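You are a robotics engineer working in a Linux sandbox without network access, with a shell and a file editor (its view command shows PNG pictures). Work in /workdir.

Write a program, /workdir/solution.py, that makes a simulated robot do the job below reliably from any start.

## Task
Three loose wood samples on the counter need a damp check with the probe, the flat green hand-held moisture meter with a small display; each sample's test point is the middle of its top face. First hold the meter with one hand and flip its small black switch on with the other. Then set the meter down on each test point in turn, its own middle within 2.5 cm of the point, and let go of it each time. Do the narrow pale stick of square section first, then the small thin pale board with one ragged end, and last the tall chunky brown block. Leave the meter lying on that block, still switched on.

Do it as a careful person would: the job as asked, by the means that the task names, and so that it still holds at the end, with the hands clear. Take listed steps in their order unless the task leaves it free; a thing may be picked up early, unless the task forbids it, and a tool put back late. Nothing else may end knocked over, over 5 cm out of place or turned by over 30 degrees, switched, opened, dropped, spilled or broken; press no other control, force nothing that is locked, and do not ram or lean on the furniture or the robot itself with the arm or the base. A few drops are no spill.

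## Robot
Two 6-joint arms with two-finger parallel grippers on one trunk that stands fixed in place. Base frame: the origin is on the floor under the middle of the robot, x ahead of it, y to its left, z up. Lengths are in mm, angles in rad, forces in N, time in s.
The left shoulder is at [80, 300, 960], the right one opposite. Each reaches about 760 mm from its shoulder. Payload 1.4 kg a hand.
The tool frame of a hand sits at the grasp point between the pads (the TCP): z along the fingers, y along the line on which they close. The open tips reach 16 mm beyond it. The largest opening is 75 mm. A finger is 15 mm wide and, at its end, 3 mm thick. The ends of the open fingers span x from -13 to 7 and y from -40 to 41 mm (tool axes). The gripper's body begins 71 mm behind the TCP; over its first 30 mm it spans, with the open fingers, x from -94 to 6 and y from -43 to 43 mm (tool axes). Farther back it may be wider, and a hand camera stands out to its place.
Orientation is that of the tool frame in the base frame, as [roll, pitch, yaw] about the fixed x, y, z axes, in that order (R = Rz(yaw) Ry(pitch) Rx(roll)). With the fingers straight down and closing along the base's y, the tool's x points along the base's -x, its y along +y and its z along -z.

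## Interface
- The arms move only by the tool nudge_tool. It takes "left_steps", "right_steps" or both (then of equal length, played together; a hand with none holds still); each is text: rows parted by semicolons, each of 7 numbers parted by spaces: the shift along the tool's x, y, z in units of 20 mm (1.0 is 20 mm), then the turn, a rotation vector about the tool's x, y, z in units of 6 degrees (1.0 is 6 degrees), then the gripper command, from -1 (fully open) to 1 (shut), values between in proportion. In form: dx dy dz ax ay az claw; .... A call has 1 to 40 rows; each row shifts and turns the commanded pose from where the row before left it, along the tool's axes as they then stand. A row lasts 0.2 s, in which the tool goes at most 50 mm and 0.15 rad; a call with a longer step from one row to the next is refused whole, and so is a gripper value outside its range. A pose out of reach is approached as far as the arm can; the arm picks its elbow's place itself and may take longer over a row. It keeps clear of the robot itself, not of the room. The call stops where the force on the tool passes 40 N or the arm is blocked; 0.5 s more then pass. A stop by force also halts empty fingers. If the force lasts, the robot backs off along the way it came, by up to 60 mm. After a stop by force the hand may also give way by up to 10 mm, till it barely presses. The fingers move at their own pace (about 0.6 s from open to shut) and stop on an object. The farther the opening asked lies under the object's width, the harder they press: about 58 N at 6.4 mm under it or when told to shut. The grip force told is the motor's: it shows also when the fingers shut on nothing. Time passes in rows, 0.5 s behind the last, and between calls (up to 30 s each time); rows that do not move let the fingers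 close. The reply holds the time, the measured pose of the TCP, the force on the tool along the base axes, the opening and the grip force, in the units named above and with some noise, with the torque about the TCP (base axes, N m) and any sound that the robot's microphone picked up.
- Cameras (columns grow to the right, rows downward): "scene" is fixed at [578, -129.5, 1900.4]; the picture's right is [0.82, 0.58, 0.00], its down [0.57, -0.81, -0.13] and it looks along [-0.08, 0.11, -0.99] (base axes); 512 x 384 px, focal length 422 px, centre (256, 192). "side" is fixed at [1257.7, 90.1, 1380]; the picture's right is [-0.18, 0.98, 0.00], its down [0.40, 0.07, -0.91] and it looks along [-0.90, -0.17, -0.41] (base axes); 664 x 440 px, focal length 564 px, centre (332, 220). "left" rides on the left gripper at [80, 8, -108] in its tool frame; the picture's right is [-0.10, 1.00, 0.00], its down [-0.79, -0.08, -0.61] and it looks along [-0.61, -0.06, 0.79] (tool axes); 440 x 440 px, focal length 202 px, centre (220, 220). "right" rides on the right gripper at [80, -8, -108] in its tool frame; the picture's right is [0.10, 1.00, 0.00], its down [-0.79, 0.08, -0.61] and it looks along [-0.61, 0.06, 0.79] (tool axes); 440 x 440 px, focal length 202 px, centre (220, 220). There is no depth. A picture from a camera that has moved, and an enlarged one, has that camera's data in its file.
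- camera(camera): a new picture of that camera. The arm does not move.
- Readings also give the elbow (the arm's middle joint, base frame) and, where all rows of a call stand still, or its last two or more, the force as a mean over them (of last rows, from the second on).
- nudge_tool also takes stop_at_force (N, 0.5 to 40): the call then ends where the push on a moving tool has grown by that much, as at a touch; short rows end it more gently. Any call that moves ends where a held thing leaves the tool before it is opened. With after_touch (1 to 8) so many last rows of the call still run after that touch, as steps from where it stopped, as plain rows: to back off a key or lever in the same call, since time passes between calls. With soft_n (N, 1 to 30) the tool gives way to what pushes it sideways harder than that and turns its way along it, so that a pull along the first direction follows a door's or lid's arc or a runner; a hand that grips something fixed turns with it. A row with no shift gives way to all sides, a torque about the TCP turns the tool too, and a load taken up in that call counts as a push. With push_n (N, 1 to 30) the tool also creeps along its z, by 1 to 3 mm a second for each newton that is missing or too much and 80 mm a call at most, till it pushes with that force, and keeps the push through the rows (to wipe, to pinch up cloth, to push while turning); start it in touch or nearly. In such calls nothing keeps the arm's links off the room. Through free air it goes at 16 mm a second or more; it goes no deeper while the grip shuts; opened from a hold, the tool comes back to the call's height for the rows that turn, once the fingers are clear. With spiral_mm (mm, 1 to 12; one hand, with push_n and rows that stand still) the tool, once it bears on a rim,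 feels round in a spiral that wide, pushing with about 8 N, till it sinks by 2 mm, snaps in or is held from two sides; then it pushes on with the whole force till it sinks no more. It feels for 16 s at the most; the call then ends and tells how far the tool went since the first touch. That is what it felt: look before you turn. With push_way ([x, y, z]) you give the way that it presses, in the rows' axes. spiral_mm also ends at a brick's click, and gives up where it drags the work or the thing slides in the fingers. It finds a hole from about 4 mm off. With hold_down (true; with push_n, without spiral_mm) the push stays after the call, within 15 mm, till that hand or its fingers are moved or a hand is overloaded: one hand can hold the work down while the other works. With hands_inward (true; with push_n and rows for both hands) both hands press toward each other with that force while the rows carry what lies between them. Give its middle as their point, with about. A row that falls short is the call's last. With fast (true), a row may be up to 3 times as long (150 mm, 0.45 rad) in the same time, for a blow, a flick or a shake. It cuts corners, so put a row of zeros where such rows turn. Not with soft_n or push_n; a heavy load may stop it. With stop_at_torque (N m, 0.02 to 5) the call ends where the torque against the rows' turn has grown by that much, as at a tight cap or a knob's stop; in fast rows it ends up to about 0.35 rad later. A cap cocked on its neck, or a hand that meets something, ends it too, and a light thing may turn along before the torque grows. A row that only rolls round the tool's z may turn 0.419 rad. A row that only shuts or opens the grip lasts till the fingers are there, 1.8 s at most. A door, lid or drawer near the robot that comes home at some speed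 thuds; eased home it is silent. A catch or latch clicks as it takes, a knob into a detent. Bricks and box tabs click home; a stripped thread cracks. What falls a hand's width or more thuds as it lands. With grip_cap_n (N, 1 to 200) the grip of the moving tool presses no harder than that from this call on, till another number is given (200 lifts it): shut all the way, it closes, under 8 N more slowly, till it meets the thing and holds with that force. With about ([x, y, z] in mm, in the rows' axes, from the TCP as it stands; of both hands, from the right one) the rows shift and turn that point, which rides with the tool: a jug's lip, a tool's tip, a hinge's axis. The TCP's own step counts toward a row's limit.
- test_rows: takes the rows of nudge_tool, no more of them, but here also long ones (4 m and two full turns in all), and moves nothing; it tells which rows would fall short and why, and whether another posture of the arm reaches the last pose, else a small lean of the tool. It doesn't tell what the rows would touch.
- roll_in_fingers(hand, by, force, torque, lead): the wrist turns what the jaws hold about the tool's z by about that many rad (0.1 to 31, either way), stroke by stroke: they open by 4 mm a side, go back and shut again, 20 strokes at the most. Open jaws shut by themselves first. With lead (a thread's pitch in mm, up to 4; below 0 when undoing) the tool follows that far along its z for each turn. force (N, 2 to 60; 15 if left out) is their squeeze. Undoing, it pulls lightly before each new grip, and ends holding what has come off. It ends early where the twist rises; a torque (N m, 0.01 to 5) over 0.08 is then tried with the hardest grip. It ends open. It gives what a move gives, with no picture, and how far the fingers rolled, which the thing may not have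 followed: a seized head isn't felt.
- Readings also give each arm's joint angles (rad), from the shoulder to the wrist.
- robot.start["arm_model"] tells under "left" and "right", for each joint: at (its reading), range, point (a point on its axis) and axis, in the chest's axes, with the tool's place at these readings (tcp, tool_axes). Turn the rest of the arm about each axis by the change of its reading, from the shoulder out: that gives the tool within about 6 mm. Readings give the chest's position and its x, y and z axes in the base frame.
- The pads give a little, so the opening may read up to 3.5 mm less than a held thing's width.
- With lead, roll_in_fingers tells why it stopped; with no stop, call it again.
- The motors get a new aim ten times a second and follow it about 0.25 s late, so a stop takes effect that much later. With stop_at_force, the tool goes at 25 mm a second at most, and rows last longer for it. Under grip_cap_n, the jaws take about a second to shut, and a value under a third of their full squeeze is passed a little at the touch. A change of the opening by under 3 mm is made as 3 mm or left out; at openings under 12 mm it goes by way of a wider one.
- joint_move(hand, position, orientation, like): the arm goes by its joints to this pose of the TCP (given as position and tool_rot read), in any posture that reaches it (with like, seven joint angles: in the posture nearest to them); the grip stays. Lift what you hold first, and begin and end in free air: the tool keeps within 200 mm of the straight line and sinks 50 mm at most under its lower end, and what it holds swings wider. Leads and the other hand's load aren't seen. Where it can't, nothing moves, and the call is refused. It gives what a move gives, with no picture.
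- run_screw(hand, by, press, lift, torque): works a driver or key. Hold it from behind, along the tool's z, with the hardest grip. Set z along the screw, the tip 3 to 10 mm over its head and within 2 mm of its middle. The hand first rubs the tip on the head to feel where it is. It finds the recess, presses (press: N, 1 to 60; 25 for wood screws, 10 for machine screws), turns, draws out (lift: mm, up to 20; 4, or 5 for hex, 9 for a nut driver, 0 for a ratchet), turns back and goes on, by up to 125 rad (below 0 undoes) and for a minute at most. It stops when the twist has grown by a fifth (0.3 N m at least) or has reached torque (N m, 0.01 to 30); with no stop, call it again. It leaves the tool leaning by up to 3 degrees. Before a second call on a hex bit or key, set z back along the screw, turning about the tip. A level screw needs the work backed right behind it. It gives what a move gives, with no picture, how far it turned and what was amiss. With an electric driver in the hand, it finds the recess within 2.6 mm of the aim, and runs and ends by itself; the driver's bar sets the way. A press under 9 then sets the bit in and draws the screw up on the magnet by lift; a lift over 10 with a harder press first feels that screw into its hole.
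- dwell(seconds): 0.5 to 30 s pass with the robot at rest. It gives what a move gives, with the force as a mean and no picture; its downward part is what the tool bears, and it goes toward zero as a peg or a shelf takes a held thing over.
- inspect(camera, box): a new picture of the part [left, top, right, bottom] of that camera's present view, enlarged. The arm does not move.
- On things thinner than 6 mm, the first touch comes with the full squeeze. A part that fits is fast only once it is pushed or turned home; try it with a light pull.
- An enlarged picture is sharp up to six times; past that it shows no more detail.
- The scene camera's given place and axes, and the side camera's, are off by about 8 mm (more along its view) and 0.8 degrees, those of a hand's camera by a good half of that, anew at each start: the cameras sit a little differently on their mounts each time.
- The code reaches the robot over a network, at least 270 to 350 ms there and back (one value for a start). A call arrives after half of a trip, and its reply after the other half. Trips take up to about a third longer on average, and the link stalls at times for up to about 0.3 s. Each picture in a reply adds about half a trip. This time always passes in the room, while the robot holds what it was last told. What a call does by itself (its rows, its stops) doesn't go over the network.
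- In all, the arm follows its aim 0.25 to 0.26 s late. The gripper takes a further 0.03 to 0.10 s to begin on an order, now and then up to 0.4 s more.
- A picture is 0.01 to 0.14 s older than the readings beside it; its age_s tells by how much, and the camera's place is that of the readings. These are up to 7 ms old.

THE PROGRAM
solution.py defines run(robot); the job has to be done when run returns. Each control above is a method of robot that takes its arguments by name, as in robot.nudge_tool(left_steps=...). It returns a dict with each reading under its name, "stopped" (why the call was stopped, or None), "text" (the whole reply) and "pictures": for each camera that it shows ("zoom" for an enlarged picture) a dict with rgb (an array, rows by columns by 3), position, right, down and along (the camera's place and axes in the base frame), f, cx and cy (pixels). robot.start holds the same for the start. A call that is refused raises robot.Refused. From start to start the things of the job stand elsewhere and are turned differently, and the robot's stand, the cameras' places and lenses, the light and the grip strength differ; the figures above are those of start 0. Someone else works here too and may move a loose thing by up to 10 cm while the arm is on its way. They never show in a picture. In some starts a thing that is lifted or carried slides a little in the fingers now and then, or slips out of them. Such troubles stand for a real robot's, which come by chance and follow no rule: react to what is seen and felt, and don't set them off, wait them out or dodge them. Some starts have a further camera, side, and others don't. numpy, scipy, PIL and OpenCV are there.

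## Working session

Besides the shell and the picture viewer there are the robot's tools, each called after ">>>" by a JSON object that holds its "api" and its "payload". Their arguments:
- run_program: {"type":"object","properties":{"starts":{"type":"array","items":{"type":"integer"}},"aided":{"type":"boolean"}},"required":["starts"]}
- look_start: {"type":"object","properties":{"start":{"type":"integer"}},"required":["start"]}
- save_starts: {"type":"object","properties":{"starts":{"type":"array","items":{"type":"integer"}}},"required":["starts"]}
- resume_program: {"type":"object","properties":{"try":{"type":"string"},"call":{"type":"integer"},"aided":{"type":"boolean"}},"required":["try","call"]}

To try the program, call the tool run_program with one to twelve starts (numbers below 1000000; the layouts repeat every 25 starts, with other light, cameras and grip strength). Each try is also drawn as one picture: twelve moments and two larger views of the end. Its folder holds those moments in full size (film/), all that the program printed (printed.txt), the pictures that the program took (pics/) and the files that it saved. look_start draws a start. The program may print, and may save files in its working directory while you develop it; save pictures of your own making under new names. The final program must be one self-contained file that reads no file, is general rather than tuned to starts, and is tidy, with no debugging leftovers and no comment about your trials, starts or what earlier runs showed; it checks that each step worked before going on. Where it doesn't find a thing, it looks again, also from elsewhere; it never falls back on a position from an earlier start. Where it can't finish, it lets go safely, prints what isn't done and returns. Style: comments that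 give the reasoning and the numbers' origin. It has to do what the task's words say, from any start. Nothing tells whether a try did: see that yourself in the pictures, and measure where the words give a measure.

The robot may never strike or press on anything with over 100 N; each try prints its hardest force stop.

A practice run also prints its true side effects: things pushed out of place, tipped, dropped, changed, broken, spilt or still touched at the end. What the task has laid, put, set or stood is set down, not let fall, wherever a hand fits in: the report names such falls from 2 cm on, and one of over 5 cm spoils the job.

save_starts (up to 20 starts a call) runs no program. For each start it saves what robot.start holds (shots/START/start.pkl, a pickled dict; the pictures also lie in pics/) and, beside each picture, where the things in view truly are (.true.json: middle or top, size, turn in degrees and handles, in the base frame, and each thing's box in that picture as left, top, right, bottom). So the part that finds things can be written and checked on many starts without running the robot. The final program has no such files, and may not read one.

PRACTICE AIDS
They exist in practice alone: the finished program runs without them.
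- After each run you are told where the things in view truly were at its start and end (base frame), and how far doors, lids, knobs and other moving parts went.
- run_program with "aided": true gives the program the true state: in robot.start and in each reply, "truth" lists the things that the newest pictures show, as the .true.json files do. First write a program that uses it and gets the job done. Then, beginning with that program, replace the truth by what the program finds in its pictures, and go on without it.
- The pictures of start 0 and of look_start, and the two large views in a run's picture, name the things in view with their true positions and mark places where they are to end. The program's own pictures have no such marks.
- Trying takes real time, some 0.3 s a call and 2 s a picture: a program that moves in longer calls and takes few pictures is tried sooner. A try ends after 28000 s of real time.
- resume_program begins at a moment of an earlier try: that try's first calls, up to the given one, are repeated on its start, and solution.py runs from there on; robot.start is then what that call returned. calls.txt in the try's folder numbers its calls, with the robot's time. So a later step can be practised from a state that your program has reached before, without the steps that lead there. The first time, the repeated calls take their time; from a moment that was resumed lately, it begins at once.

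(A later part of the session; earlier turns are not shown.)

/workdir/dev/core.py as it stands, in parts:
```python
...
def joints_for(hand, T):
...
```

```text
  15.5 left  to [531.  94. 979.] err [-1.5 -0.4  7.6] [-0.3 -0.7  0.3] F [-1.2  0.7  2.4] w 75.0 0.0   
  17.3 left  to [524.6  98.  974.5] err [-0.9 -0.5 -5.8] [0.4 0.9 0.2] F [ 4.8 -3.9  1.6] w 75.0 0.1   
  18.5 left  to [526.6  94.  978.9] err [-1.2  1.1 -4.1] [0.1 0.3 0.2] F [-3.3  2.7 -1.3] w 75.0 0.0   
  19.8 left  to [533.3  91.1 981.4] err [-0.9  1.   3.5] [-0.3 -0.6  0.2] F [-5.5  3.1 -1.9] w 75.0 0.1   
  21.4 left  to [546.7  94.9 971.8] err [-3.8  0.3  1.1] [0.1 0.2 0.2] F [-5.1  2.4 -2. ] w 75.0 0.0   
  22.7 left  to [537.9  93.2 971.7] err [ 0.1  1.4 -7.5] [ 0.5  1.  -0. ] F [ 6.8 -4.1  1. ] w 75.0 0.1   
  23.9 left  to [541.7  95.1 977.6] err [-0.3  0.4 -6.3] [0.2 0.5 0.1] F [-1.7  0.9 -1.7] w 75.0 0.1   
  25.3 left  to [531.1 100.6 983.1] err [ 1.1 -0.8 -5. ] [0.2 0.4 0.2] F [ 5.9 -3.9  1.8] w 75.0 0.2   
  26.6 left  to [526.6  99.4 976.6] err [ 0.1  1.9 -5. ] [0.4 0.9 0.1] F [ 5.9 -4.4  1.7] w 75.0 0.0   
  28.0 left  to [530.3  99.5 989.2] err [-0.7  1.3 -3.8] [0.1 0.2 0. ] F [-2.   1.1 -2. ] w 75.0 0.0   
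  29.5 left  to [533.1  97.9 978.8] err [-0.4  0.7  7.8] [-0.4 -0.6  0. ] F [-2.3 -0.3  1.8] w 75.0 0.2   
  31.3 left  to [ 463.1   97.9 1048.8] err [ 2.7 -0.6 -2.8] [-0.1  0.2 -0.1] F [3.6 0.  1. ] w 75.0 0.0   
  33.4 left  to [ 386.1  219.1 1083. ] err [ 2.1 -2.   0.3] [-0.  -0.5  0.1] F [ 3.2 -2.2  2.9] w 75.0 0.0   
  35.2 left  to [ 426.1  219.1 1013. ] err [-0.4 -0.3  5.3] [-0.1 -0.7  0.2] F [ 0.7 -1.6  2.5] w 75.0 0.0   
  37.6 left  to [ 356.1  219.1 1063. ] err [ 1.   0.5 -2.5] [ 0.   0.1 -0.2] F [ 1.5  1.1 -1.1] w 75.0 0.0   
  39.8 left  to [ 290.  360. 1100.] err [-1. -1.  1.] [-0.2  0.2 -0.1] F [-0.3 -2.5  2. ] w 75.0 0.0   
  43.6 right to [ 516.  -103.1 1064. ] err [-1.5 -1.6  2.3] [ 0.2 -0.1 -0.5] F [-5.4 -2.1 -4.1] w 75.0 0.0   
  45.5 right to [ 556.  -103.1  994. ] err [-2.5  1.3  7.5] [ 0.1 -0.4 -0.3] F [-1.7  0.1  1. ] w 75.0 0.0   
  47.9 right to [ 486.  -103.1 1064. ] err [ 4.2  0.6 -2.7] [ 0.2 -0.   0.1] F [8.7 1.7 3.7] w 75.0 0.0   
  50.4 right to [ 529.1 -285.  1125. ] err [0.1 1.2 1.6] [-0.3 -0.5  0.5] F [1.8 1.1 1.3] w 75.0 0.1   
  52.2 right to [ 569.1 -285.  1055. ] err [-2.2  1.6  6.2] [-0.1 -0.5  0.3] F [-5.5 -0.5 -2.3] w 75.0 0.1   
  54.6 right to [ 499.1 -285.  1105. ] err [ 4.6 -0.2 -2.2] [-0.  -0.3  0.3] F [ 5.3 -0.9  3.4] w 75.0 0.0   
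  57.2 right to [ 290. -360. 1100.] err [-0.7  0.8  0.3] [ 0.   0.2 -0.3] F [1.3 3.8 4.6] w 75.0 0.1

start 10: the program ran to its end; ended at 58 s after 39 calls; force stops 0; side effects: none; picture: runs/006_start10/film.png
truly, at the start (base frame, mm): moisture meter middle [518.0, 164.0, 912.0], turned -90.0 degrees; meter switch middle [473.0, 164.0, 929.0], turned to -0.0 degrees (shut 0.0, open 50.0); pale offcut middle [491.0, 320.0, 919.0], turned 53.0 degrees; rough trim block middle [405.0, 14.0, 909.0], turned -158.0 degrees; oak block middle [412.0, -138.0, 940.0], turned 84.0 degrees; left bar drawer middle [573.0, 331.0, 760.0], slid to 0.0 (shut 0.0, open 360.0); pen switch middle [630.0, 223.0, 924.0], turned to -0.0 degrees (shut 0.0, open 50.0); voltage pen middle [631.0, 168.0, 910.0], turned -90.0 degrees; middle bar drawer middle [573.0, -174.0, 760.0], slid to 0.0 (shut 0.0, open 360.0); nine volt battery middle [640.0, 43.0, 908.0], turned -90.0 degrees; battery flap middle [695.0, 150.0, 935.0], turned to -0.0 degrees (shut 0.0, open 110.0); right bar drawer middle [573.0, -680.0, 760.0], slid to 0.0 (shut 0.0, open 360.0); smoke detector middle [730.0, 150.0, 916.0], turned -90.0 degrees; pack release button middle [729.0, 365.0, 911.0], turned to -0.0 degrees (shut 0.0, open 18.0)
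truly, at the end (base frame, mm): moisture meter middle [518.0, 164.0, 912.0], turned -90.0 degrees; meter switch middle [473.0, 164.0, 929.0], turned to -0.0 degrees (shut 0.0, open 50.0); pale offcut middle [491.0, 320.0, 919.0], turned 53.0 degrees; rough trim block middle [405.0, 14.0, 909.0], turned -158.0 degrees; oak block middle [412.0, -138.0, 940.0], turned 84.0 degrees; pen switch middle [630.0, 223.0, 924.0], turned to -0.0 degrees (shut 0.0, open 50.0); voltage pen middle [631.0, 168.0, 910.0], turned -90.0 degrees; left bar drawer middle [573.0, 331.0, 760.0], slid to 0.0 (shut 0.0, open 360.0)
truly, parts that move: meter switch turns from 0 (shut) to 50 (open) degrees: -0 at the start, -0 to -0 on the way, -0 at the end; left bar drawer slides from 0 (shut) to 360 (open) mm: 0 at the start, 0 to 0 on the way, 0 at the end; pen switch turns from 0 (shut) to 50 (open) degrees: -0 at the start, -0 to -0 on the way, -0 at the end; middle bar drawer slides from 0 (shut) to 360 (open) mm: 0 at the start, 0 to 0 on the way, 0 at the end; battery flap turns from 0 (shut) to 110 (open) degrees: -0 at the start, -0 to -0 on the way, -0 at the end; right bar drawer slides from 0 (shut) to 360 (open) mm: 0 at the start, 0 to 0 on the way, 0 at the end; pack release button turns from 0 (shut) to 18 (open) degrees: -0 at the start, -0 to -0 on the way, -0 at the end; detector test button slides from 0 (shut) to 3 (open) mm: -0 at the start, -0 to -0 on the way, -0 at the end
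.3 -0.1] F [-5.3  3.7 -5.3] w 75.1 0.1   
  15.1 left  to [483. 164. 979.] err [-1.6 -1.7  5.9] [-0.2 -0.8  0.1] F [-0.6 -1.7  2.5] w 75.1 0.0   
  16.9 left  to [486.5 165.3 974.2] err [-1.7 -1.3  6. ] [-0.1 -0.7  0.2] F [-2.7 -0.5  0.6] w 75.1 0.0   
  18.2 left  to [481.  165.  976.6] err [-0.4  0.1 -2.1] [0.3 0.3 0.1] F [ 3.9 -1.6  1. ] w 75.1 0.1   
  19.5 left  to [482.  171.1 973.1] err [-1.1 -1.3 -3.4] [0.3 0.5 0.1] F [ 3.8 -2.9  1.9] w 75.1 0.1   
  21.0 left  to [482.6 159.4 973. ] err [-0.8  2.4  0.4] [-0.1 -0.2 -0.3] F [-3.1  2.3 -2.3] w 75.1 0.0   
  22.3 left  to [476.4 160.1 973.6] err [ 1.7  0.6 -3. ] [-0.   0.3 -0.3] F [ 8.8 -2.3  2.5] w 75.1 0.1   
  23.6 left  to [484.8 161.5 972.4] err [-2.6 -0.   2.9] [-0.3 -0.4 -0.1] F [-4.7  2.1 -3. ] w 75.1 0.0   
  24.9 left  to [477.7 162.9 973.8] err [ 0.7 -0.7 -3.3] [ 0.1  0.4 -0. ] F [ 3.8 -2.1  0.9] w 75.1 0.1   
  26.1 left  to [482.3 161.  971.9] err [-3.1  0.6 -0.7] [-0.   0.3 -0.1] F [-3.6 -0.1 -2.1] w 75.1 0.0   
  27.4 left  to [488.3 156.3 971.1] err [-1.8  1.3  2.2] [-0.3 -0.4 -0.2] F [-5.6  2.6 -1.7] w 75.1 0.0   
  28.9 left  to [486.3 163.1 983.6] err [-2.  -1.3 -4. ] [ 0.1  0.3 -0. ] F [-1.3 -0.2 -2.9] w 75.1 0.1   
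  30.8 left  to [ 416.3  163.1 1053.6] err [-0.2  1.3 -6.4] [ 0.3  0.8 -0.2] F [ 1.7  0.2 -2.7] w 75.1 0.1   
  33.1 left  to [ 416.9  312.3 1083. ] err [ 0.1 -0.7 -1. ] [-0.1  0.7  0.3] F [ 1.7 -0.8  0.8] w 75.1 0.0   
  34.9 left  to [ 456.9  312.3 1013. ] err [-0.8 -0.9  6. ] [-0.1 -0.3  0.3] F [-0.2 -0.2  2.4] w 75.1 0.1   
  37.4 left  to [ 386.9  312.3 1063. ] err [ 1.9  0.1 -0.5] [-0.1  0.2  0.2] F [ 3.9 -0.1  0.1] w 75.1 0.0   
  39.3 left  to [ 290.  360. 1100.] err [-0.1 -0.5  2.8] [-0.3  0.1  0. ] F [ 1.3 -1.9  3. ] w 75.1 0.1   
  43.2 right to [ 347.  -16. 1064.] err [-0.6 -1.   0.7] [ 0.4 -0.1 -0.5] F [-2.  -1.7 -1.5] w 75.1 0.0   
  45.1 right to [387. -16. 994.] err [-1.2  0.1  5.5] [ 0.3 -0.3 -0.2] F [-0.6  0.6  2.3] w 75.1 0.0   
  47.5 right to [ 317.  -16. 1064.] err [ 1.1  0.2 -6. ] [-0.3  0.7  0.5] F [ 0.2 -0.5 -2.2] w 75.1 0.0   
  49.8 right to [ 340.3 -152.9 1125. ] err [3.1 3.7 1.1] [ 0.1 -0.3  0.6] F [3.8 2.6 5.5] w 75.1 0.0   
  51.7 right to [ 380.3 -152.9 1055. ] err [-1.   1.3  5.5] [ 0.1 -0.4 -0.3] F [1.  0.8 2.4] w 75.1 0.2   
  54.1 right to [ 310.3 -152.9 1105. ] err [ 1.1  1.1 -3.4] [-0.2  0.3  0.4] F [ 1.4 -2.4 -3.4] w 75.1 0.0   
  56.8 right to [ 290. -360. 1100.] err [-0.1  0.2  1. ] [ 0.3  0.2 -0.2] F [1.7 1.6 2.7] w 75.1 0.0

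start 11: the program ran to its end; ended at 58 s after 39 calls; force stops 0; side effects: none; picture: runs/006_start11/film.png
truly, at the start (base frame, mm): moisture meter middle [574.0, -12.0, 912.0], turned -90.0 degrees; meter switch middle [529.0, -12.0, 929.0], turned to -0.0 degrees (shut 0.0, open 50.0); pale offcut middle [517.0, 160.0, 919.0], turned -112.0 degrees; rough trim block middle [480.0, -178.0, 909.0], turned -84.0 degrees; oak block middle [586.0, -339.0, 940.0], turned 44.0 degrees; middle bar drawer middle [673.0, -274.0, 760.0], slid to 0.0 (shut 0.0, open 360.0); left bar drawer middle [673.0, 230.0, 760.0], slid to 0.0 (shut 0.0, open 360.0); staple gun middle [757.0, -223.0, 912.0], turned -90.0 degrees; pen switch middle [730.0, 123.0, 924.0], turned to -0.0 degrees (shut 0.0, open 50.0); voltage pen middle [731.0, 68.0, 910.0], turned -90.0 degrees; nine volt battery middle [740.0, -57.0, 908.0], turned -90.0 degrees; staple lever middle [821.0, -228.0, 912.0], turned to -0.0 degrees (shut 0.0, open 18.0); pack release button middle [829.0, 265.0, 911.0], turned to -0.0 degrees (shut 0.0, open 18.0)
truly, at the end (base frame, mm): moisture meter middle [515.0, 24.0, 912.0], turned -89.0 degrees; meter switch middle [470.0, 23.0, 929.0], turned to -0.0 degrees (shut 0.0, open 50.0); pale offcut middle [517.0, 160.0, 919.0], turned -112.0 degrees; rough trim block middle [480.0, -178.0, 909.0], turned -84.0 degrees; oak block middle [586.0, -339.0, 940.0], turned 44.0 degrees
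truly, parts that move: meter switch turns from 0 (shut) to 50 (open) degrees: -0 at the start, -0 to -0 on the way, -0 at the end; middle bar drawer slides from 0 (shut) to 360 (open) mm: 0 at the start, 0 to 0 on the way, 0 at the end; left bar drawer slides from 0 (shut) to 360 (open) mm: 0 at the start, 0 to 0 on the way, 0 at the end; pen switch turns from 0 (shut) to 50 (open) degrees: -0 at the start, -0 to -0 on the way, -0 at the end; staple lever turns from 0 (shut) to 18 (open) degrees: -0 at the start, -0 to -0 on the way, -0 at the end; pack release button turns from 0 (shut) to 18 (open) degrees: -0 at the start, -0 to -0 on the way, -0 at the end; battery flap turns from 0 (shut) to 110 (open) degrees: -0 at the start, -0 to -0 on the way, -0 at the end; detector test button slides from 0 (shut) to 3 (open) mm: -0 at the start, -0 to -0 on the way, -0 at the end
.4 -0.5] F [-8.7  7.9 -6.5] w 75.0 0.1   
  15.8 left  to [539. -12. 979.] err [-2.3 -0.7  8.6] [-0.3 -0.6  0.1] F [ 2.  -2.3  2. ] w 75.0 0.1   
  17.8 left  to [547.5 -10.  985.4] err [-1.8 -0.6  5.5] [-0.3 -0.7  0.1] F [-10.    7.3  -4.1] w 75.0 0.1   
  18.8 left  to [547.8  -9.5 980.9] err [-1.1 -1.   7. ] [-0.3 -0.7  0.1] F [ 1.  -2.3  2.3] w 75.0 0.0   
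  20.0 left  to [544.5  -5.  979.5] err [-2.  -0.8 -9. ] [0.9 0.8 0.1] F [ 7.9 -8.5  2.6] w 75.0 0.1   
  21.2 left  to [541.6 -12.8 975.9] err [-1.4  2.8 -5.6] [ 0.6  0.7 -0.2] F [ 7.  -5.6  1.3] w 75.0 0.0   
  22.5 left  to [538.1  -6.  981.6] err [-0.5  1.2 -8.5] [0.6 0.7 0.1] F [ 9.9 -8.6  2.2] w 75.0 0.1   
  23.9 left  to [531.7 -17.9 982.2] err [1.  0.4 6. ] [-0.5 -0.5 -0.3] F [-5.1  5.3 -3.1] w 75.0 0.0   
  25.1 left  to [538.8 -16.7 983.2] err [-1.  -1.4  3.9] [-0.4 -0.5 -0.1] F [-9.9  8.4 -4.5] w 75.0 0.0   
  26.6 left  to [530.3  -9.8 983. ] err [ 0.  -2.  -6.3] [ 0.4  0.6 -0.1] F [ 6.5 -6.4  3.1] w 75.0 0.0   
  28.0 left  to [542.3 -11.5 984.3] err [-1.2 -0.9  5. ] [-0.5 -0.8  0.1] F [-6.5  4.7 -2.2] w 75.0 0.0   
  29.3 left  to [539.6  -8.8 992.1] err [-0.8 -0.6 -1.1] [ 0.1 -0.2  0.2] F [-9.9  7.6 -4.8] w 75.0 0.0   
  31.1 left  to [ 469.6   -8.8 1062.1] err [ 1.7 -1.5 -8.1] [ 0.3  0.5 -0.3] F [ 8.7 -8.9  5.8] w 75.0 0.0   
  33.5 left  to [ 443.3  169.3 1083. ] err [ 1.  -2.5 -2.5] [-0.2 -0.2  0.1] F [ 5.9 -2.9  4.7] w 75.0 0.1   
  35.4 left  to [ 483.3  169.3 1013. ] err [-2.4  0.4  6.3] [-0.1 -0.7  0.1] F [ 1.5 -1.1  2.1] w 75.0 0.1   
  37.8 left  to [ 413.3  169.3 1063. ] err [ 1.8 -2.   0.3] [-0.2 -0.2 -0.2] F [ 3.8 -1.2  3.1] w 75.0 0.0   
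  40.8 left  to [ 290.  360. 1100.] err [ 1.2 -0.7  1.7] [-0.   0.1 -0.1] F [0.5 2.  4.4] w 75.0 0.2   
  43.5 right to [ 407.8 -191.7 1064. ] err [-0.1  1.1  0.1] [ 0.4 -0.3 -0.2] F [-5.3 -2.  -4.6] w 75.0 0.1   
  45.4 right to [ 447.8 -191.7  994. ] err [-0.9  1.1  6.5] [ 0.  -0.5 -0.1] F [-0.2  1.4  3.7] w 75.0 0.0   
  47.7 right to [ 377.8 -191.7 1064. ] err [ 0.6 -1.8 -4.1] [0.  0.7 0.3] F [ 0.3 -1.5 -1.9] w 75.0 0.0   
  50.1 right to [ 461. -339. 1125.] err [-0.   1.2  2.1] [-0.1 -0.2 -0.1] F [-6.7  1.1 -6.4] w 75.0 0.0   
  52.2 right to [ 551. -339. 1055.] err [-2.2  1.4  1.2] [0.1 0.2 0.3] F [-7.9  1.3 -5.7] w 75.0 0.0   
  54.5 right to [ 481. -339. 1105.] err [ 3.1  2.1 -3.4] [-0.1  0.1 -0.1] F [ 6.5 -0.2  4.3] w 75.0 0.0   
  57.0 right to [ 290. -360. 1100.] err [1.8 2.1 2.3] [-0.2  0.2  0.3] F [0.8 1.1 4.2] w 75.0 0.1

start 12: the program ran to its end; ended at 56 s after 39 calls; force stops 0; side effects: none; picture: runs/006_start12/film.png
truly, at the start (base frame, mm): moisture meter middle [515.0, 52.0, 912.0], turned -90.0 degrees; meter switch middle [470.0, 52.0, 929.0], turned to -0.0 degrees (shut 0.0, open 50.0); pale offcut middle [507.0, 316.0, 919.0], turned 173.0 degrees; rough trim block middle [419.0, -69.0, 909.0], turned -130.0 degrees; oak block middle [478.0, -313.0, 940.0], turned -103.0 degrees; left bar drawer middle [573.0, 280.0, 760.0], slid to 0.0 (shut 0.0, open 360.0); middle bar drawer middle [573.0, -224.0, 760.0], slid to 0.0 (shut 0.0, open 360.0); pen switch middle [630.0, 173.0, 924.0], turned to -0.0 degrees (shut 0.0, open 50.0); voltage pen middle [631.0, 118.0, 910.0], turned -90.0 degrees; staple gun middle [657.0, -173.0, 912.0], turned -90.0 degrees; nine volt battery middle [640.0, -7.0, 908.0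], turned -90.0 degrees; battery flap middle [695.0, 100.0, 935.0], turned to -0.0 degrees (shut 0.0, open 110.0); staple lever middle [721.0, -178.0, 912.0], turned to -0.0 degrees (shut 0.0, open 18.0)
truly, at the end (base frame, mm): moisture meter middle [515.0, 52.0, 912.0], turned -90.0 degrees; meter switch middle [470.0, 52.0, 929.0], turned to -0.0 degrees (shut 0.0, open 50.0); pale offcut middle [507.0, 316.0, 919.0], turned 173.0 degrees; rough trim block middle [419.0, -69.0, 909.0], turned -130.0 degrees; oak block middle [478.0, -313.0, 940.0], turned -103.0 degrees; pen switch middle [630.0, 173.0, 924.0], turned to -0.0 degrees (shut 0.0, open 50.0); left bar drawer middle [573.0, 280.0, 760.0], slid to 0.0 (shut 0.0, open 360.0)
truly, parts that move: meter switch turns from 0 (shut) to 50 (open) degrees: -0 at the start, -0 to -0 on the way, -0 at the end; left bar drawer slides from 0 (shut) to 360 (open) mm: 0 at the start, 0 to 0 on the way, 0 at the end; middle bar drawer slides from 0 (shut) to 360 (open) mm: 0 at the start, 0 to 0 on the way, 0 at the end; pen switch turns from 0 (shut) to 50 (open) degrees: -0 at the start, -0 to -0 on the way, -0 at the end; battery flap turns from 0 (shut) to 110 (open) degrees: -0 at the start, -0 to -0 on the way, -0 at the end; staple lever turns from 0 (shut) to 18 (open) degrees: -0 at the start, -0 to -0 on the way, -0 at the end; pack release button turns from 0 (shut) to 18 (open) degrees: -0 at the start, -0 to -0 on the way, -0 at the end; detector test button slides from 0 (shut) to 3 (open) mm: -0 at the start, -0 to -0 on the way, -0 at the end
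 [-0.3 -0.3 -0.2] F [-0.1 -0.3  0.2] w 75.0 0.0   
  14.4 left  to [480.  52. 979.] err [-1.  -1.   6.9] [-0.3 -0.7  0.4] F [-0.5 -0.4  2.3] w 75.0 0.1   
  16.2 left  to [472.4  45.9 972.9] err [0.1 1.7 1.8] [ 0.1  0.1 -0. ] F [0.1 0.5 0. ] w 75.0 0.1   
  17.6 left  to [483.   40.8 963.9] err [-3.4  2.4  1.4] [ 0.2  0.3 -0. ] F [-6.2  5.  -2.1] w 75.0 0.1   
  18.8 left  to [486.2  48.2 959.7] err [-0.1 -0.8  5.1] [-0.2 -0.4  0.4] F [ 1.2 -0.6  1.7] w 75.0 0.0   
  20.2 left  to [486.9  44.2 972.7] err [-0.1  0.8  3.4] [-0.3 -0.6  0.3] F [-4.5  3.9 -1.2] w 75.0 0.0   
  21.6 left  to [477.5  54.2 976.7] err [-0.2 -0.6 -5.4] [0.6 0.5 0.4] F [ 3.6 -4.8  1.4] w 75.0 0.0   
  22.8 left  to [483.6  55.9 976.9] err [-0.9 -0.3 -0.5] [ 0.2 -0.1  0.4] F [-3.8  1.7 -2. ] w 75.0 0.1   
  24.2 left  to [493.6  51.1 980. ] err [-0.7 -0.1  2.8] [-0.2 -0.6  0.5] F [-6.1  4.  -2.8] w 75.0 0.1   
  25.6 left  to [487.7  47.8 969.9] err [1.4 2.4 2.6] [0.3 0.1 0.2] F [ 2.5 -0.3  1.3] w 75.0 0.1   
  27.2 left  to [474.3  45.9 977.8] err [ 3.6 -1.5 -3.3] [-0.1  0.2 -0.3] F [ 7.4 -5.2  1.8] w 75.0 0.1   
  28.4 left  to [474.9  51.1 977.8] err [ 0.4 -2.8 -3.8] [0.2 0.5 0. ] F [ 4.7 -4.1  2.3] w 75.0 0.1   
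  30.2 left  to [ 404.9   51.1 1047.8] err [ 0.7 -1.2 -6.7] [ 0.4  0.8 -0.2] F [-0.3  0.7 -1.9] w 75.0 0.1   
  33.1 left  to [ 432.1  317.9 1083. ] err [ 2.   0.6 -4.1] [0.1 0.4 0.2] F [ 4.3 -1.3  1.2] w 75.0 0.1   
  34.9 left  to [ 472.1  317.9 1013. ] err [-0.8  1.1  5.5] [ 0.2 -0.7  0. ] F [0.8 0.  2.2] w 75.0 0.1   
  37.2 left  to [ 402.1  317.9 1063. ] err [3.5 0.8 0. ] [ 0.2 -0.4  0.2] F [ 5.  -0.1  2.4] w 75.0 0.1   
  39.1 left  to [ 290.  360. 1100.] err [ 0.2 -1.1  1. ] [ 0.2  0.4 -0.4] F [ 2.6 -0.8  1. ] w 75.0 0.1   
  42.3 right to [ 354.6  -94.1 1064. ] err [-0.9 -0.7  0.4] [ 0.3  0.2 -0. ] F [ 1.1 -0.5 -1. ] w 75.0 0.0   
  44.1 right to [394.6 -94.1 994. ] err [-0.8  0.2  5.2] [-0.  -0.2 -0. ] F [-0.4  0.9  2.4] w 75.0 0.1   
  46.4 right to [ 324.6  -94.1 1064. ] err [ 1.9  0.5 -5.2] [-0.3  0.8  0.4] F [ 1.6 -0.5 -1.4] w 75.0 0.2   
  49.4 right to [ 403.8 -305.5 1125. ] err [ 1.8  2.3 -5.1] [-0.1  0.7  0.4] F [2.9 1.2 1. ] w 75.0 0.0   
  51.1 right to [ 443.8 -305.5 1055. ] err [-1.1  2.2  4.7] [-0.  -0.4  0.2] F [-0.7  0.5  3. ] w 75.0 0.1   
  53.4 right to [ 373.8 -305.5 1105. ] err [ 1.1  0.8 -3.5] [0.  0.4 0.2] F [-0.4  0.  -2.7] w 75.0 0.0   
  55.1 right to [ 290. -360. 1100.] err [-0.2  0.7  2.3] [-0.2  0.  -0.6] F [0.7 0.3 3.9] w 75.0 0.0

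start 13: the program ran to its end; ended at 62 s after 39 calls; force stops 0; side effects: none; picture: runs/006_start13/film.png
truly, at the start (base frame, mm): moisture meter middle [626.0, 69.0, 912.0], turned -90.0 degrees; meter switch middle [581.0, 69.0, 929.0], turned to -0.0 degrees (shut 0.0, open 50.0); pale offcut middle [715.0, 151.0, 919.0], turned 4.0 degrees; rough trim block middle [604.0, -58.0, 909.0], turned 84.0 degrees; oak block middle [587.0, -202.0, 940.0], turned 136.0 degrees; middle bar drawer middle [773.0, -274.0, 760.0], slid to 0.0 (shut 0.0, open 360.0); left bar drawer middle [773.0, 230.0, 760.0], slid to 0.0 (shut 0.0, open 360.0)
truly, at the end (base frame, mm): moisture meter middle [626.0, 69.0, 912.0], turned -90.0 degrees; meter switch middle [581.0, 69.0, 929.0], turned to -0.0 degrees (shut 0.0, open 50.0); pale offcut middle [715.0, 151.0, 919.0], turned 4.0 degrees; rough trim block middle [604.0, -58.0, 909.0], turned 84.0 degrees; oak block middle [587.0, -202.0, 940.0], turned 136.0 degrees
truly, parts that move: meter switch turns from 0 (shut) to 50 (open) degrees: -0 at the start, -0 to -0 on the way, -0 at the end; middle bar drawer slides from 0 (shut) to 360 (open) mm: 0 at the start, 0 to 0 on the way, 0 at the end; left bar drawer slides from 0 (shut) to 360 (open) mm: 0 at the start, 0 to 0 on the way, 0 at the end; pen switch turns from 0 (shut) to 50 (open) degrees: -0 at the start, -0 to -0 on the way, -0 at the end; battery flap turns from 0 (shut) to 110 (open) degrees: -0 at the start, -0 to -0 on the way, -0 at the end; detector test button slides from 0 (shut) to 3 (open) mm: -0 at the start, -0 to -0 on the way, -0 at the end; pack release button turns from 0 (shut) to 18 (open) degrees: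 -0 at the start, -0 to -0 on the way, -0 at the end; staple lever turns from 0 (shut) to 18 (open) degrees: -0 at the start, -0 to -0 on the way, -0 at the end
0.2 -0.4 -0.4] F [0.8 0.1 0.8] w 75.0 0.0   
  16.4 left  to [591.  69. 979.] err [-0.1 -0.7  8. ] [-0.1 -0.6  0.3] F [-0.8 -1.4  1.6] w 75.0 0.0   
  18.1 left  to [591.   65.7 975.5] err [-0.3 -0.2  8.7] [-0.1 -0.6  0.1] F [ 6.1 -2.8  3.9] w 75.0 0.1   
  19.5 left  to [598.   68.5 977.7] err [-0.9 -1.3  5. ] [-0.2 -0.6  0.2] F [-0.8 -0.1 -1. ] w 75.0 0.1   
  20.9 left  to [590.2  67.3 984.5] err [ 3.4 -1.1 -5.9] [0.2 0.2 0. ] F [ 5.9 -3.9  2. ] w 75.0 0.1   
  22.2 left  to [592.5  74.5 984.2] err [-0.6 -2.2 -8.2] [0.5 0.8 0.2] F [11.6 -7.1  3.4] w 75.0 0.0   
  23.3 left  to [590.7  71.8 984.2] err [-0.9 -0.5 -7.8] [0.6 0.9 0. ] F [ 1.1 -1.  -0.2] w 75.0 0.0   
  24.9 left  to [593.   74.8 971.1] err [-1.1 -1.2 -8.8] [0.5 0.8 0.2] F [ 8.6 -5.5  3. ] w 75.0 0.1   
  26.1 left  to [592.9  76.1 972.2] err [-0.4 -1.1 -8.4] [0.4 0.8 0.2] F [ 7.9 -6.   1.2] w 75.0 0.0   
  27.2 left  to [589.9  73.2 973.3] err [ 0.8  0.3 -7.8] [0.4 0.7 0.1] F [ 8.5 -4.   1.7] w 75.0 0.0   
  28.6 left  to [584.7  68.  981.3] err [  0.1   0.3 -12.4] [ 0.5  1.1 -0.3] F [ 2.4 -0.3 -1.5] w 75.0 0.0   
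  29.9 left  to [589.6  71.2 983.1] err [-1.3 -1.5 -3. ] [ 0.   0.1 -0.2] F [-5.1  2.5 -3.3] w 75.0 0.1   
  31.9 left  to [ 519.6   71.2 1053.1] err [ 3.  -0.2 -4.6] [ 0.   0.1 -0.4] F [ 6.  -3.5  3.2] w 75.0 0.1   
  34.3 left  to [ 640.9  158.8 1083. ] err [-2.2  3.1  4. ] [-0.1 -0.1  0.5] F [-12.9   2.4  -6.5] w 75.0 0.0   
  36.2 left  to [ 680.9  158.8 1013. ] err [-3.4 -0.8  2.5] [-0.1  0.2  0.4] F [-2.8 -0.1  0.3] w 75.0 0.1   
  38.7 left  to [ 610.9  158.8 1063. ] err [ 1.1  1.  -8.5] [ 0.3  1.2 -0.2] F [ 7.9 -1.8  2.2] w 75.0 0.1   
  42.9 left  to [ 290.  360. 1100.] err [3.8 0.3 5.7] [-0.  -0.5 -0. ] F [ 2.1 -0.1  2.4] w 75.0 0.1   
  47.0 right to [ 536.2  -79.3 1064. ] err [-2.9 -1.7  0.3] [ 0.3 -0.1 -0.6] F [-9.8 -4.7 -7. ] w 75.0 0.1   
  48.9 right to [576.2 -79.3 994. ] err [-1.8 -0.3  7.9] [ 0.3 -0.5 -0.5] F [1.6 0.2 1.9] w 75.0 0.2   
  51.3 right to [ 506.2  -79.3 1064. ] err [ 5.9 -0.4 -3.7] [0.2 0.3 0.2] F [3.5 1.2 0.4] w 75.0 0.0   
  53.9 right to [ 462.2 -198.4 1125. ] err [ 1.3  4.  -5. ] [-0.2  0.8  0.7] F [-4.9 -1.7 -7. ] w 75.0 0.1   
  56.0 right to [ 552.2 -198.4 1055. ] err [-3.4 -1.1  0.3] [-0.1  0.2 -0.5] F [-10.2  -3.4  -6. ] w 75.0 0.1   
  58.6 right to [ 482.2 -198.4 1105. ] err [ 3.3  1.2 -1.6] [0.1 0.1 0.2] F [5.2 1.6 2.8] w 75.0 0.1   
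  61.7 right to [ 290. -360. 1100.] err [ 0.7  1.  -0.3] [-0.   0.1 -0.4] F [1.7 1.5 2.5] w 75.0 0.0
```

```bash
cd /workdir/dev
cat > fr.py <<'E'
from core import *
import glob
rows=[]
for f in sorted(glob.glob('../runs/006_*/moves.pkl')):
    for m in pickle.load(open(f,'rb')):
        h=m['hand']; qc=joints_for(h,m['path'][-1])[0]; qm=joints_for(h,m['tool'])[0]; q0=joints_for(h,m['tool0'])[0]
        qp=joints_for(h,([m['aim0']]+m['path'])[-2])[0]
        rows.append((qm-q0,qc-qm,qc-qp,qm))
R=np.array(rows)
import PIL.Image
im=np.full((700,1500,3),255,np.uint8)
for j in range(6):
    ox,oy=(j%3)*500+250,(j//3)*350+175
    cv2.line(im,(ox-240,oy),(ox+240,oy),(200,200,200));cv2.line(im,(ox,oy-170),(ox,oy+170),(200,200,200))
    for k in (-.02,-.01,.01,.02): cv2.line(im,(ox-240,int(oy-k*4000)),(ox+240,int(oy-k*4000)),(235,235,235))
    for d,l,s,q in R[:,:,j]:
        cv2.circle(im,(int(ox+np.arcsinh(d/0.02)*45),int(oy-l*4000)),2,(255,0,0) if s>0 else (0,0,255),-1)
    mv=(abs(R[:,0,j])>0.01)&(R[:,0,j]*R[:,2,j]>0)
    for sg in (1,-1):
        k=mv&(R[:,0,j]*sg>0); print(j,sg,np.percentile(R[k,1,j],[10,50,90]).round(4))
cv2.imwrite('t.png',im)
ims=[]
for f in sorted(glob.glob('../runs/006_*/log.pkl')):
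    for e in pickle.load(open(f,'rb')):
        if e['tag']=='tips': ims.append(cv2.resize(e['pic']['rgb'][:,:,::-1],(260,260)))
cv2.imwrite('t2.png',np.vstack([np.hstack(ims[i:i+6]) for i in range(0,24,6)]))
E
python3 fr.py
```

```text
0 1 [0.0001 0.0039 0.0069]
0 -1 [-0.0103 -0.0033 -0.0004]
1 1 [0.0034 0.0107 0.0197]
1 -1 [-0.0171 -0.0088 -0.0017]
2 1 [-0.0008  0.0078  0.0155]
2 -1 [-0.0214 -0.0089 -0.001 ]
3 1 [-0.0006  0.0068  0.0137]
3 -1 [-0.0141 -0.0079 -0.0014]
4 1 [-0.0005  0.0056  0.0144]
4 -1 [-0.012  -0.0054  0.0006]
5 1 [0.002  0.0046 0.0083]
5 -1 [-0.0095 -0.0054 -0.0012]
```

View /workdir/dev/t.png

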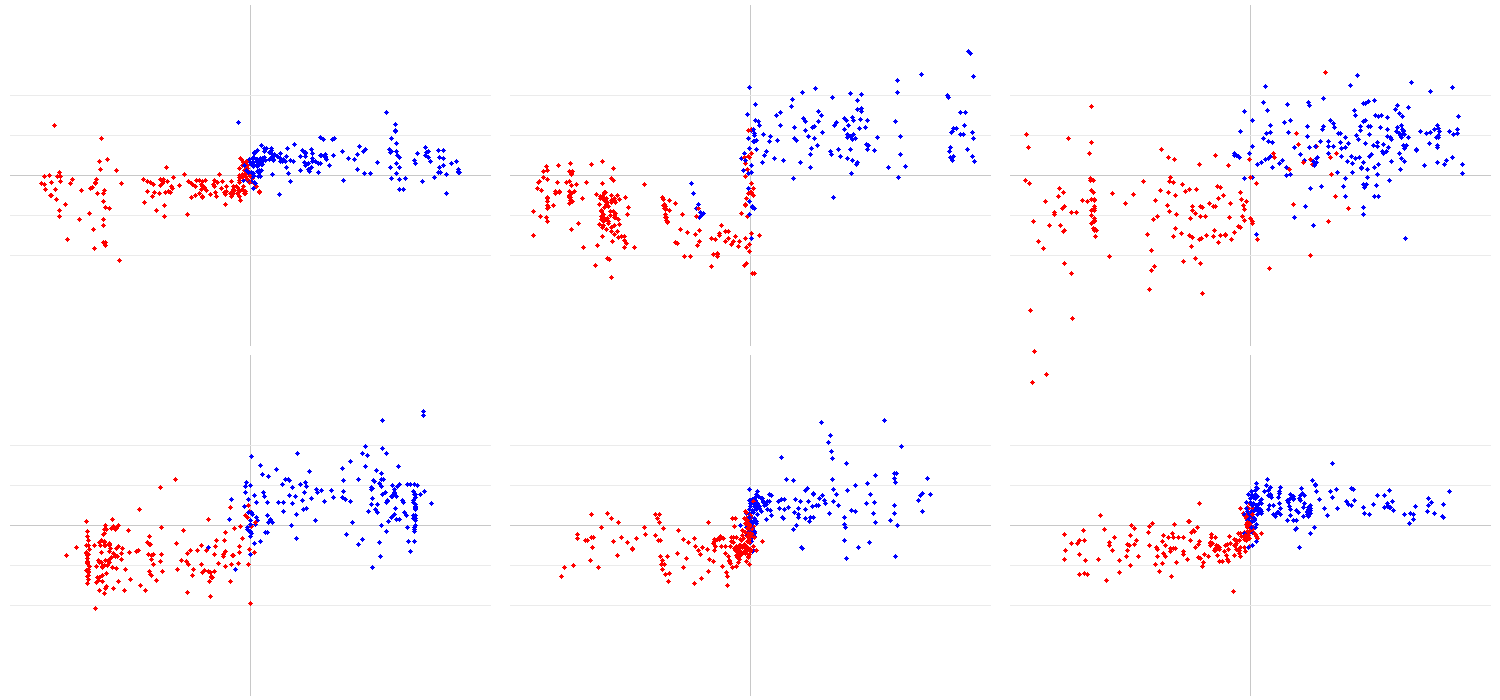

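View /workdir/dev/t2.png

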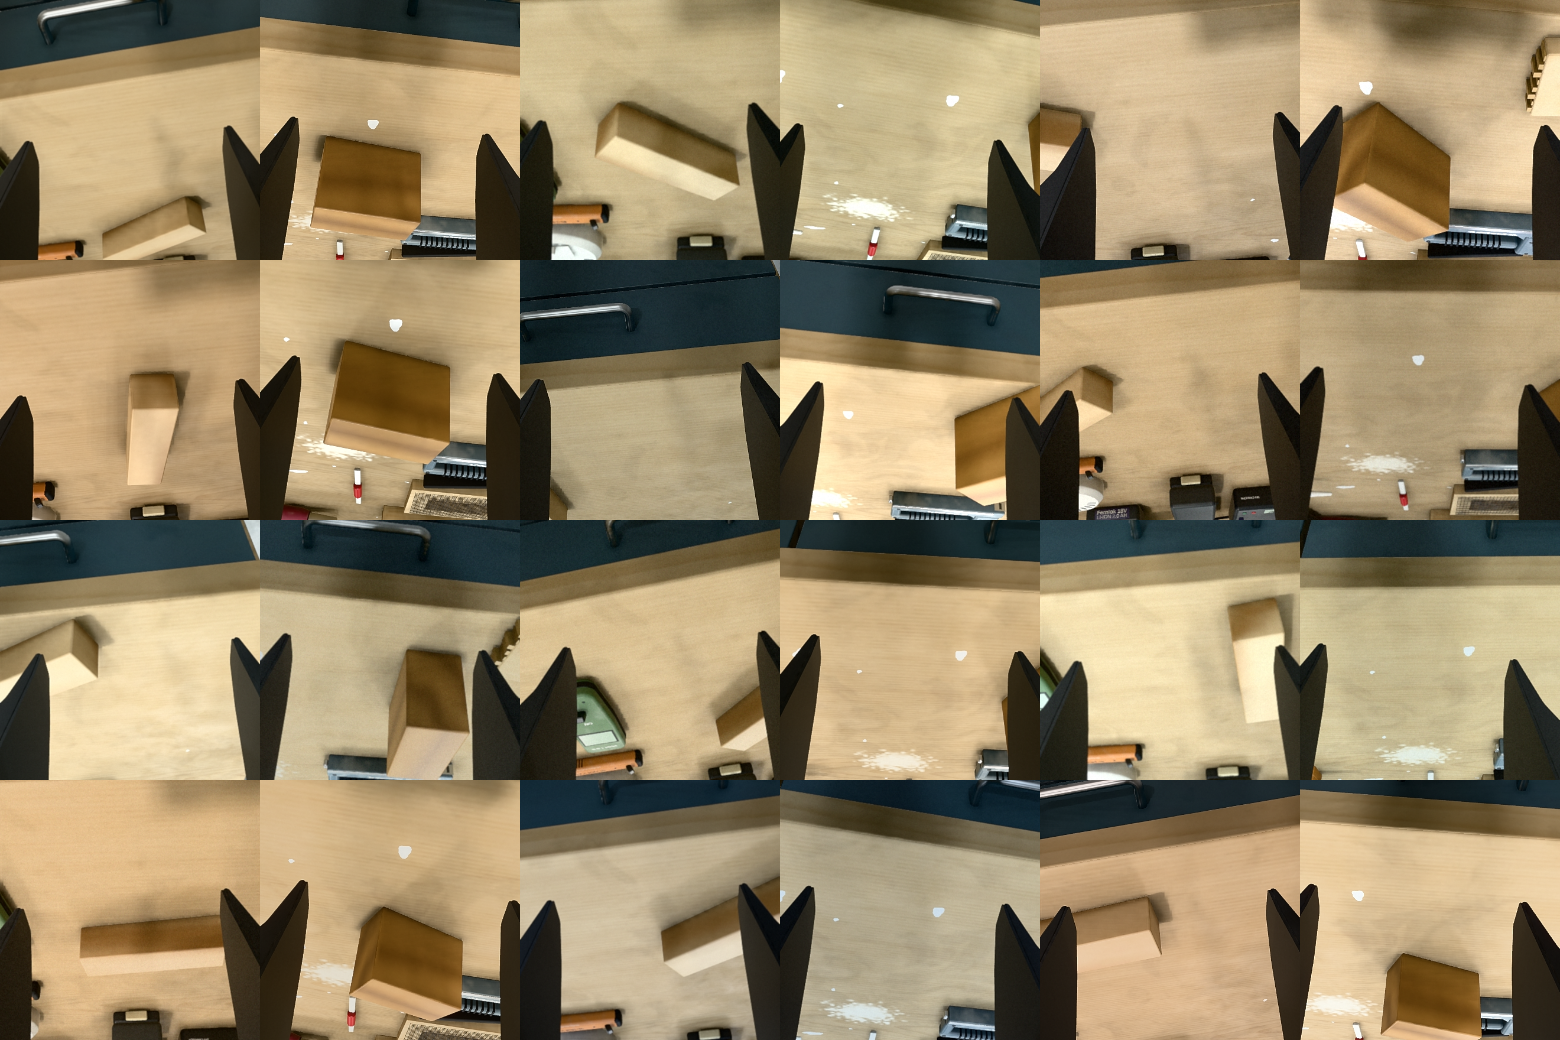

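```bash
cd /workdir; ls; ls dev runs; wc -l dev/*.py; nproc; free -g
```

```text
dev
pics
runs
shots
solution.py
start0
dev:
base.py
col.py
core.py
e1.py
e2.py
e3.py
fr.py
kin.py
m0.png
m18.png
m9.png
mont.py
motion.py
reach.py
rect.py
summ.py
t.png
t1.py
t2.png
tile.py

runs:
003_start0
004_start0
005_start2
006_start1
006_start10
006_start11
006_start12
006_start13
006_start3
006_start4
006_start5
006_start6
006_start7
006_start8
006_start9
   54 dev/base.py
   18 dev/col.py
  248 dev/core.py
   22 dev/e1.py
   64 dev/e2.py
   36 dev/e3.py
   26 dev/fr.py
   40 dev/kin.py
   12 dev/mont.py
   93 dev/motion.py
   23 dev/reach.py
   20 dev/rect.py
   12 dev/summ.py
   19 dev/t1.py
   10 dev/tile.py
  697 total
2
               total        used        free      shared  buff/cache   available
Mem:               3           0           3           0           0           3
Swap:              0           0           0
```

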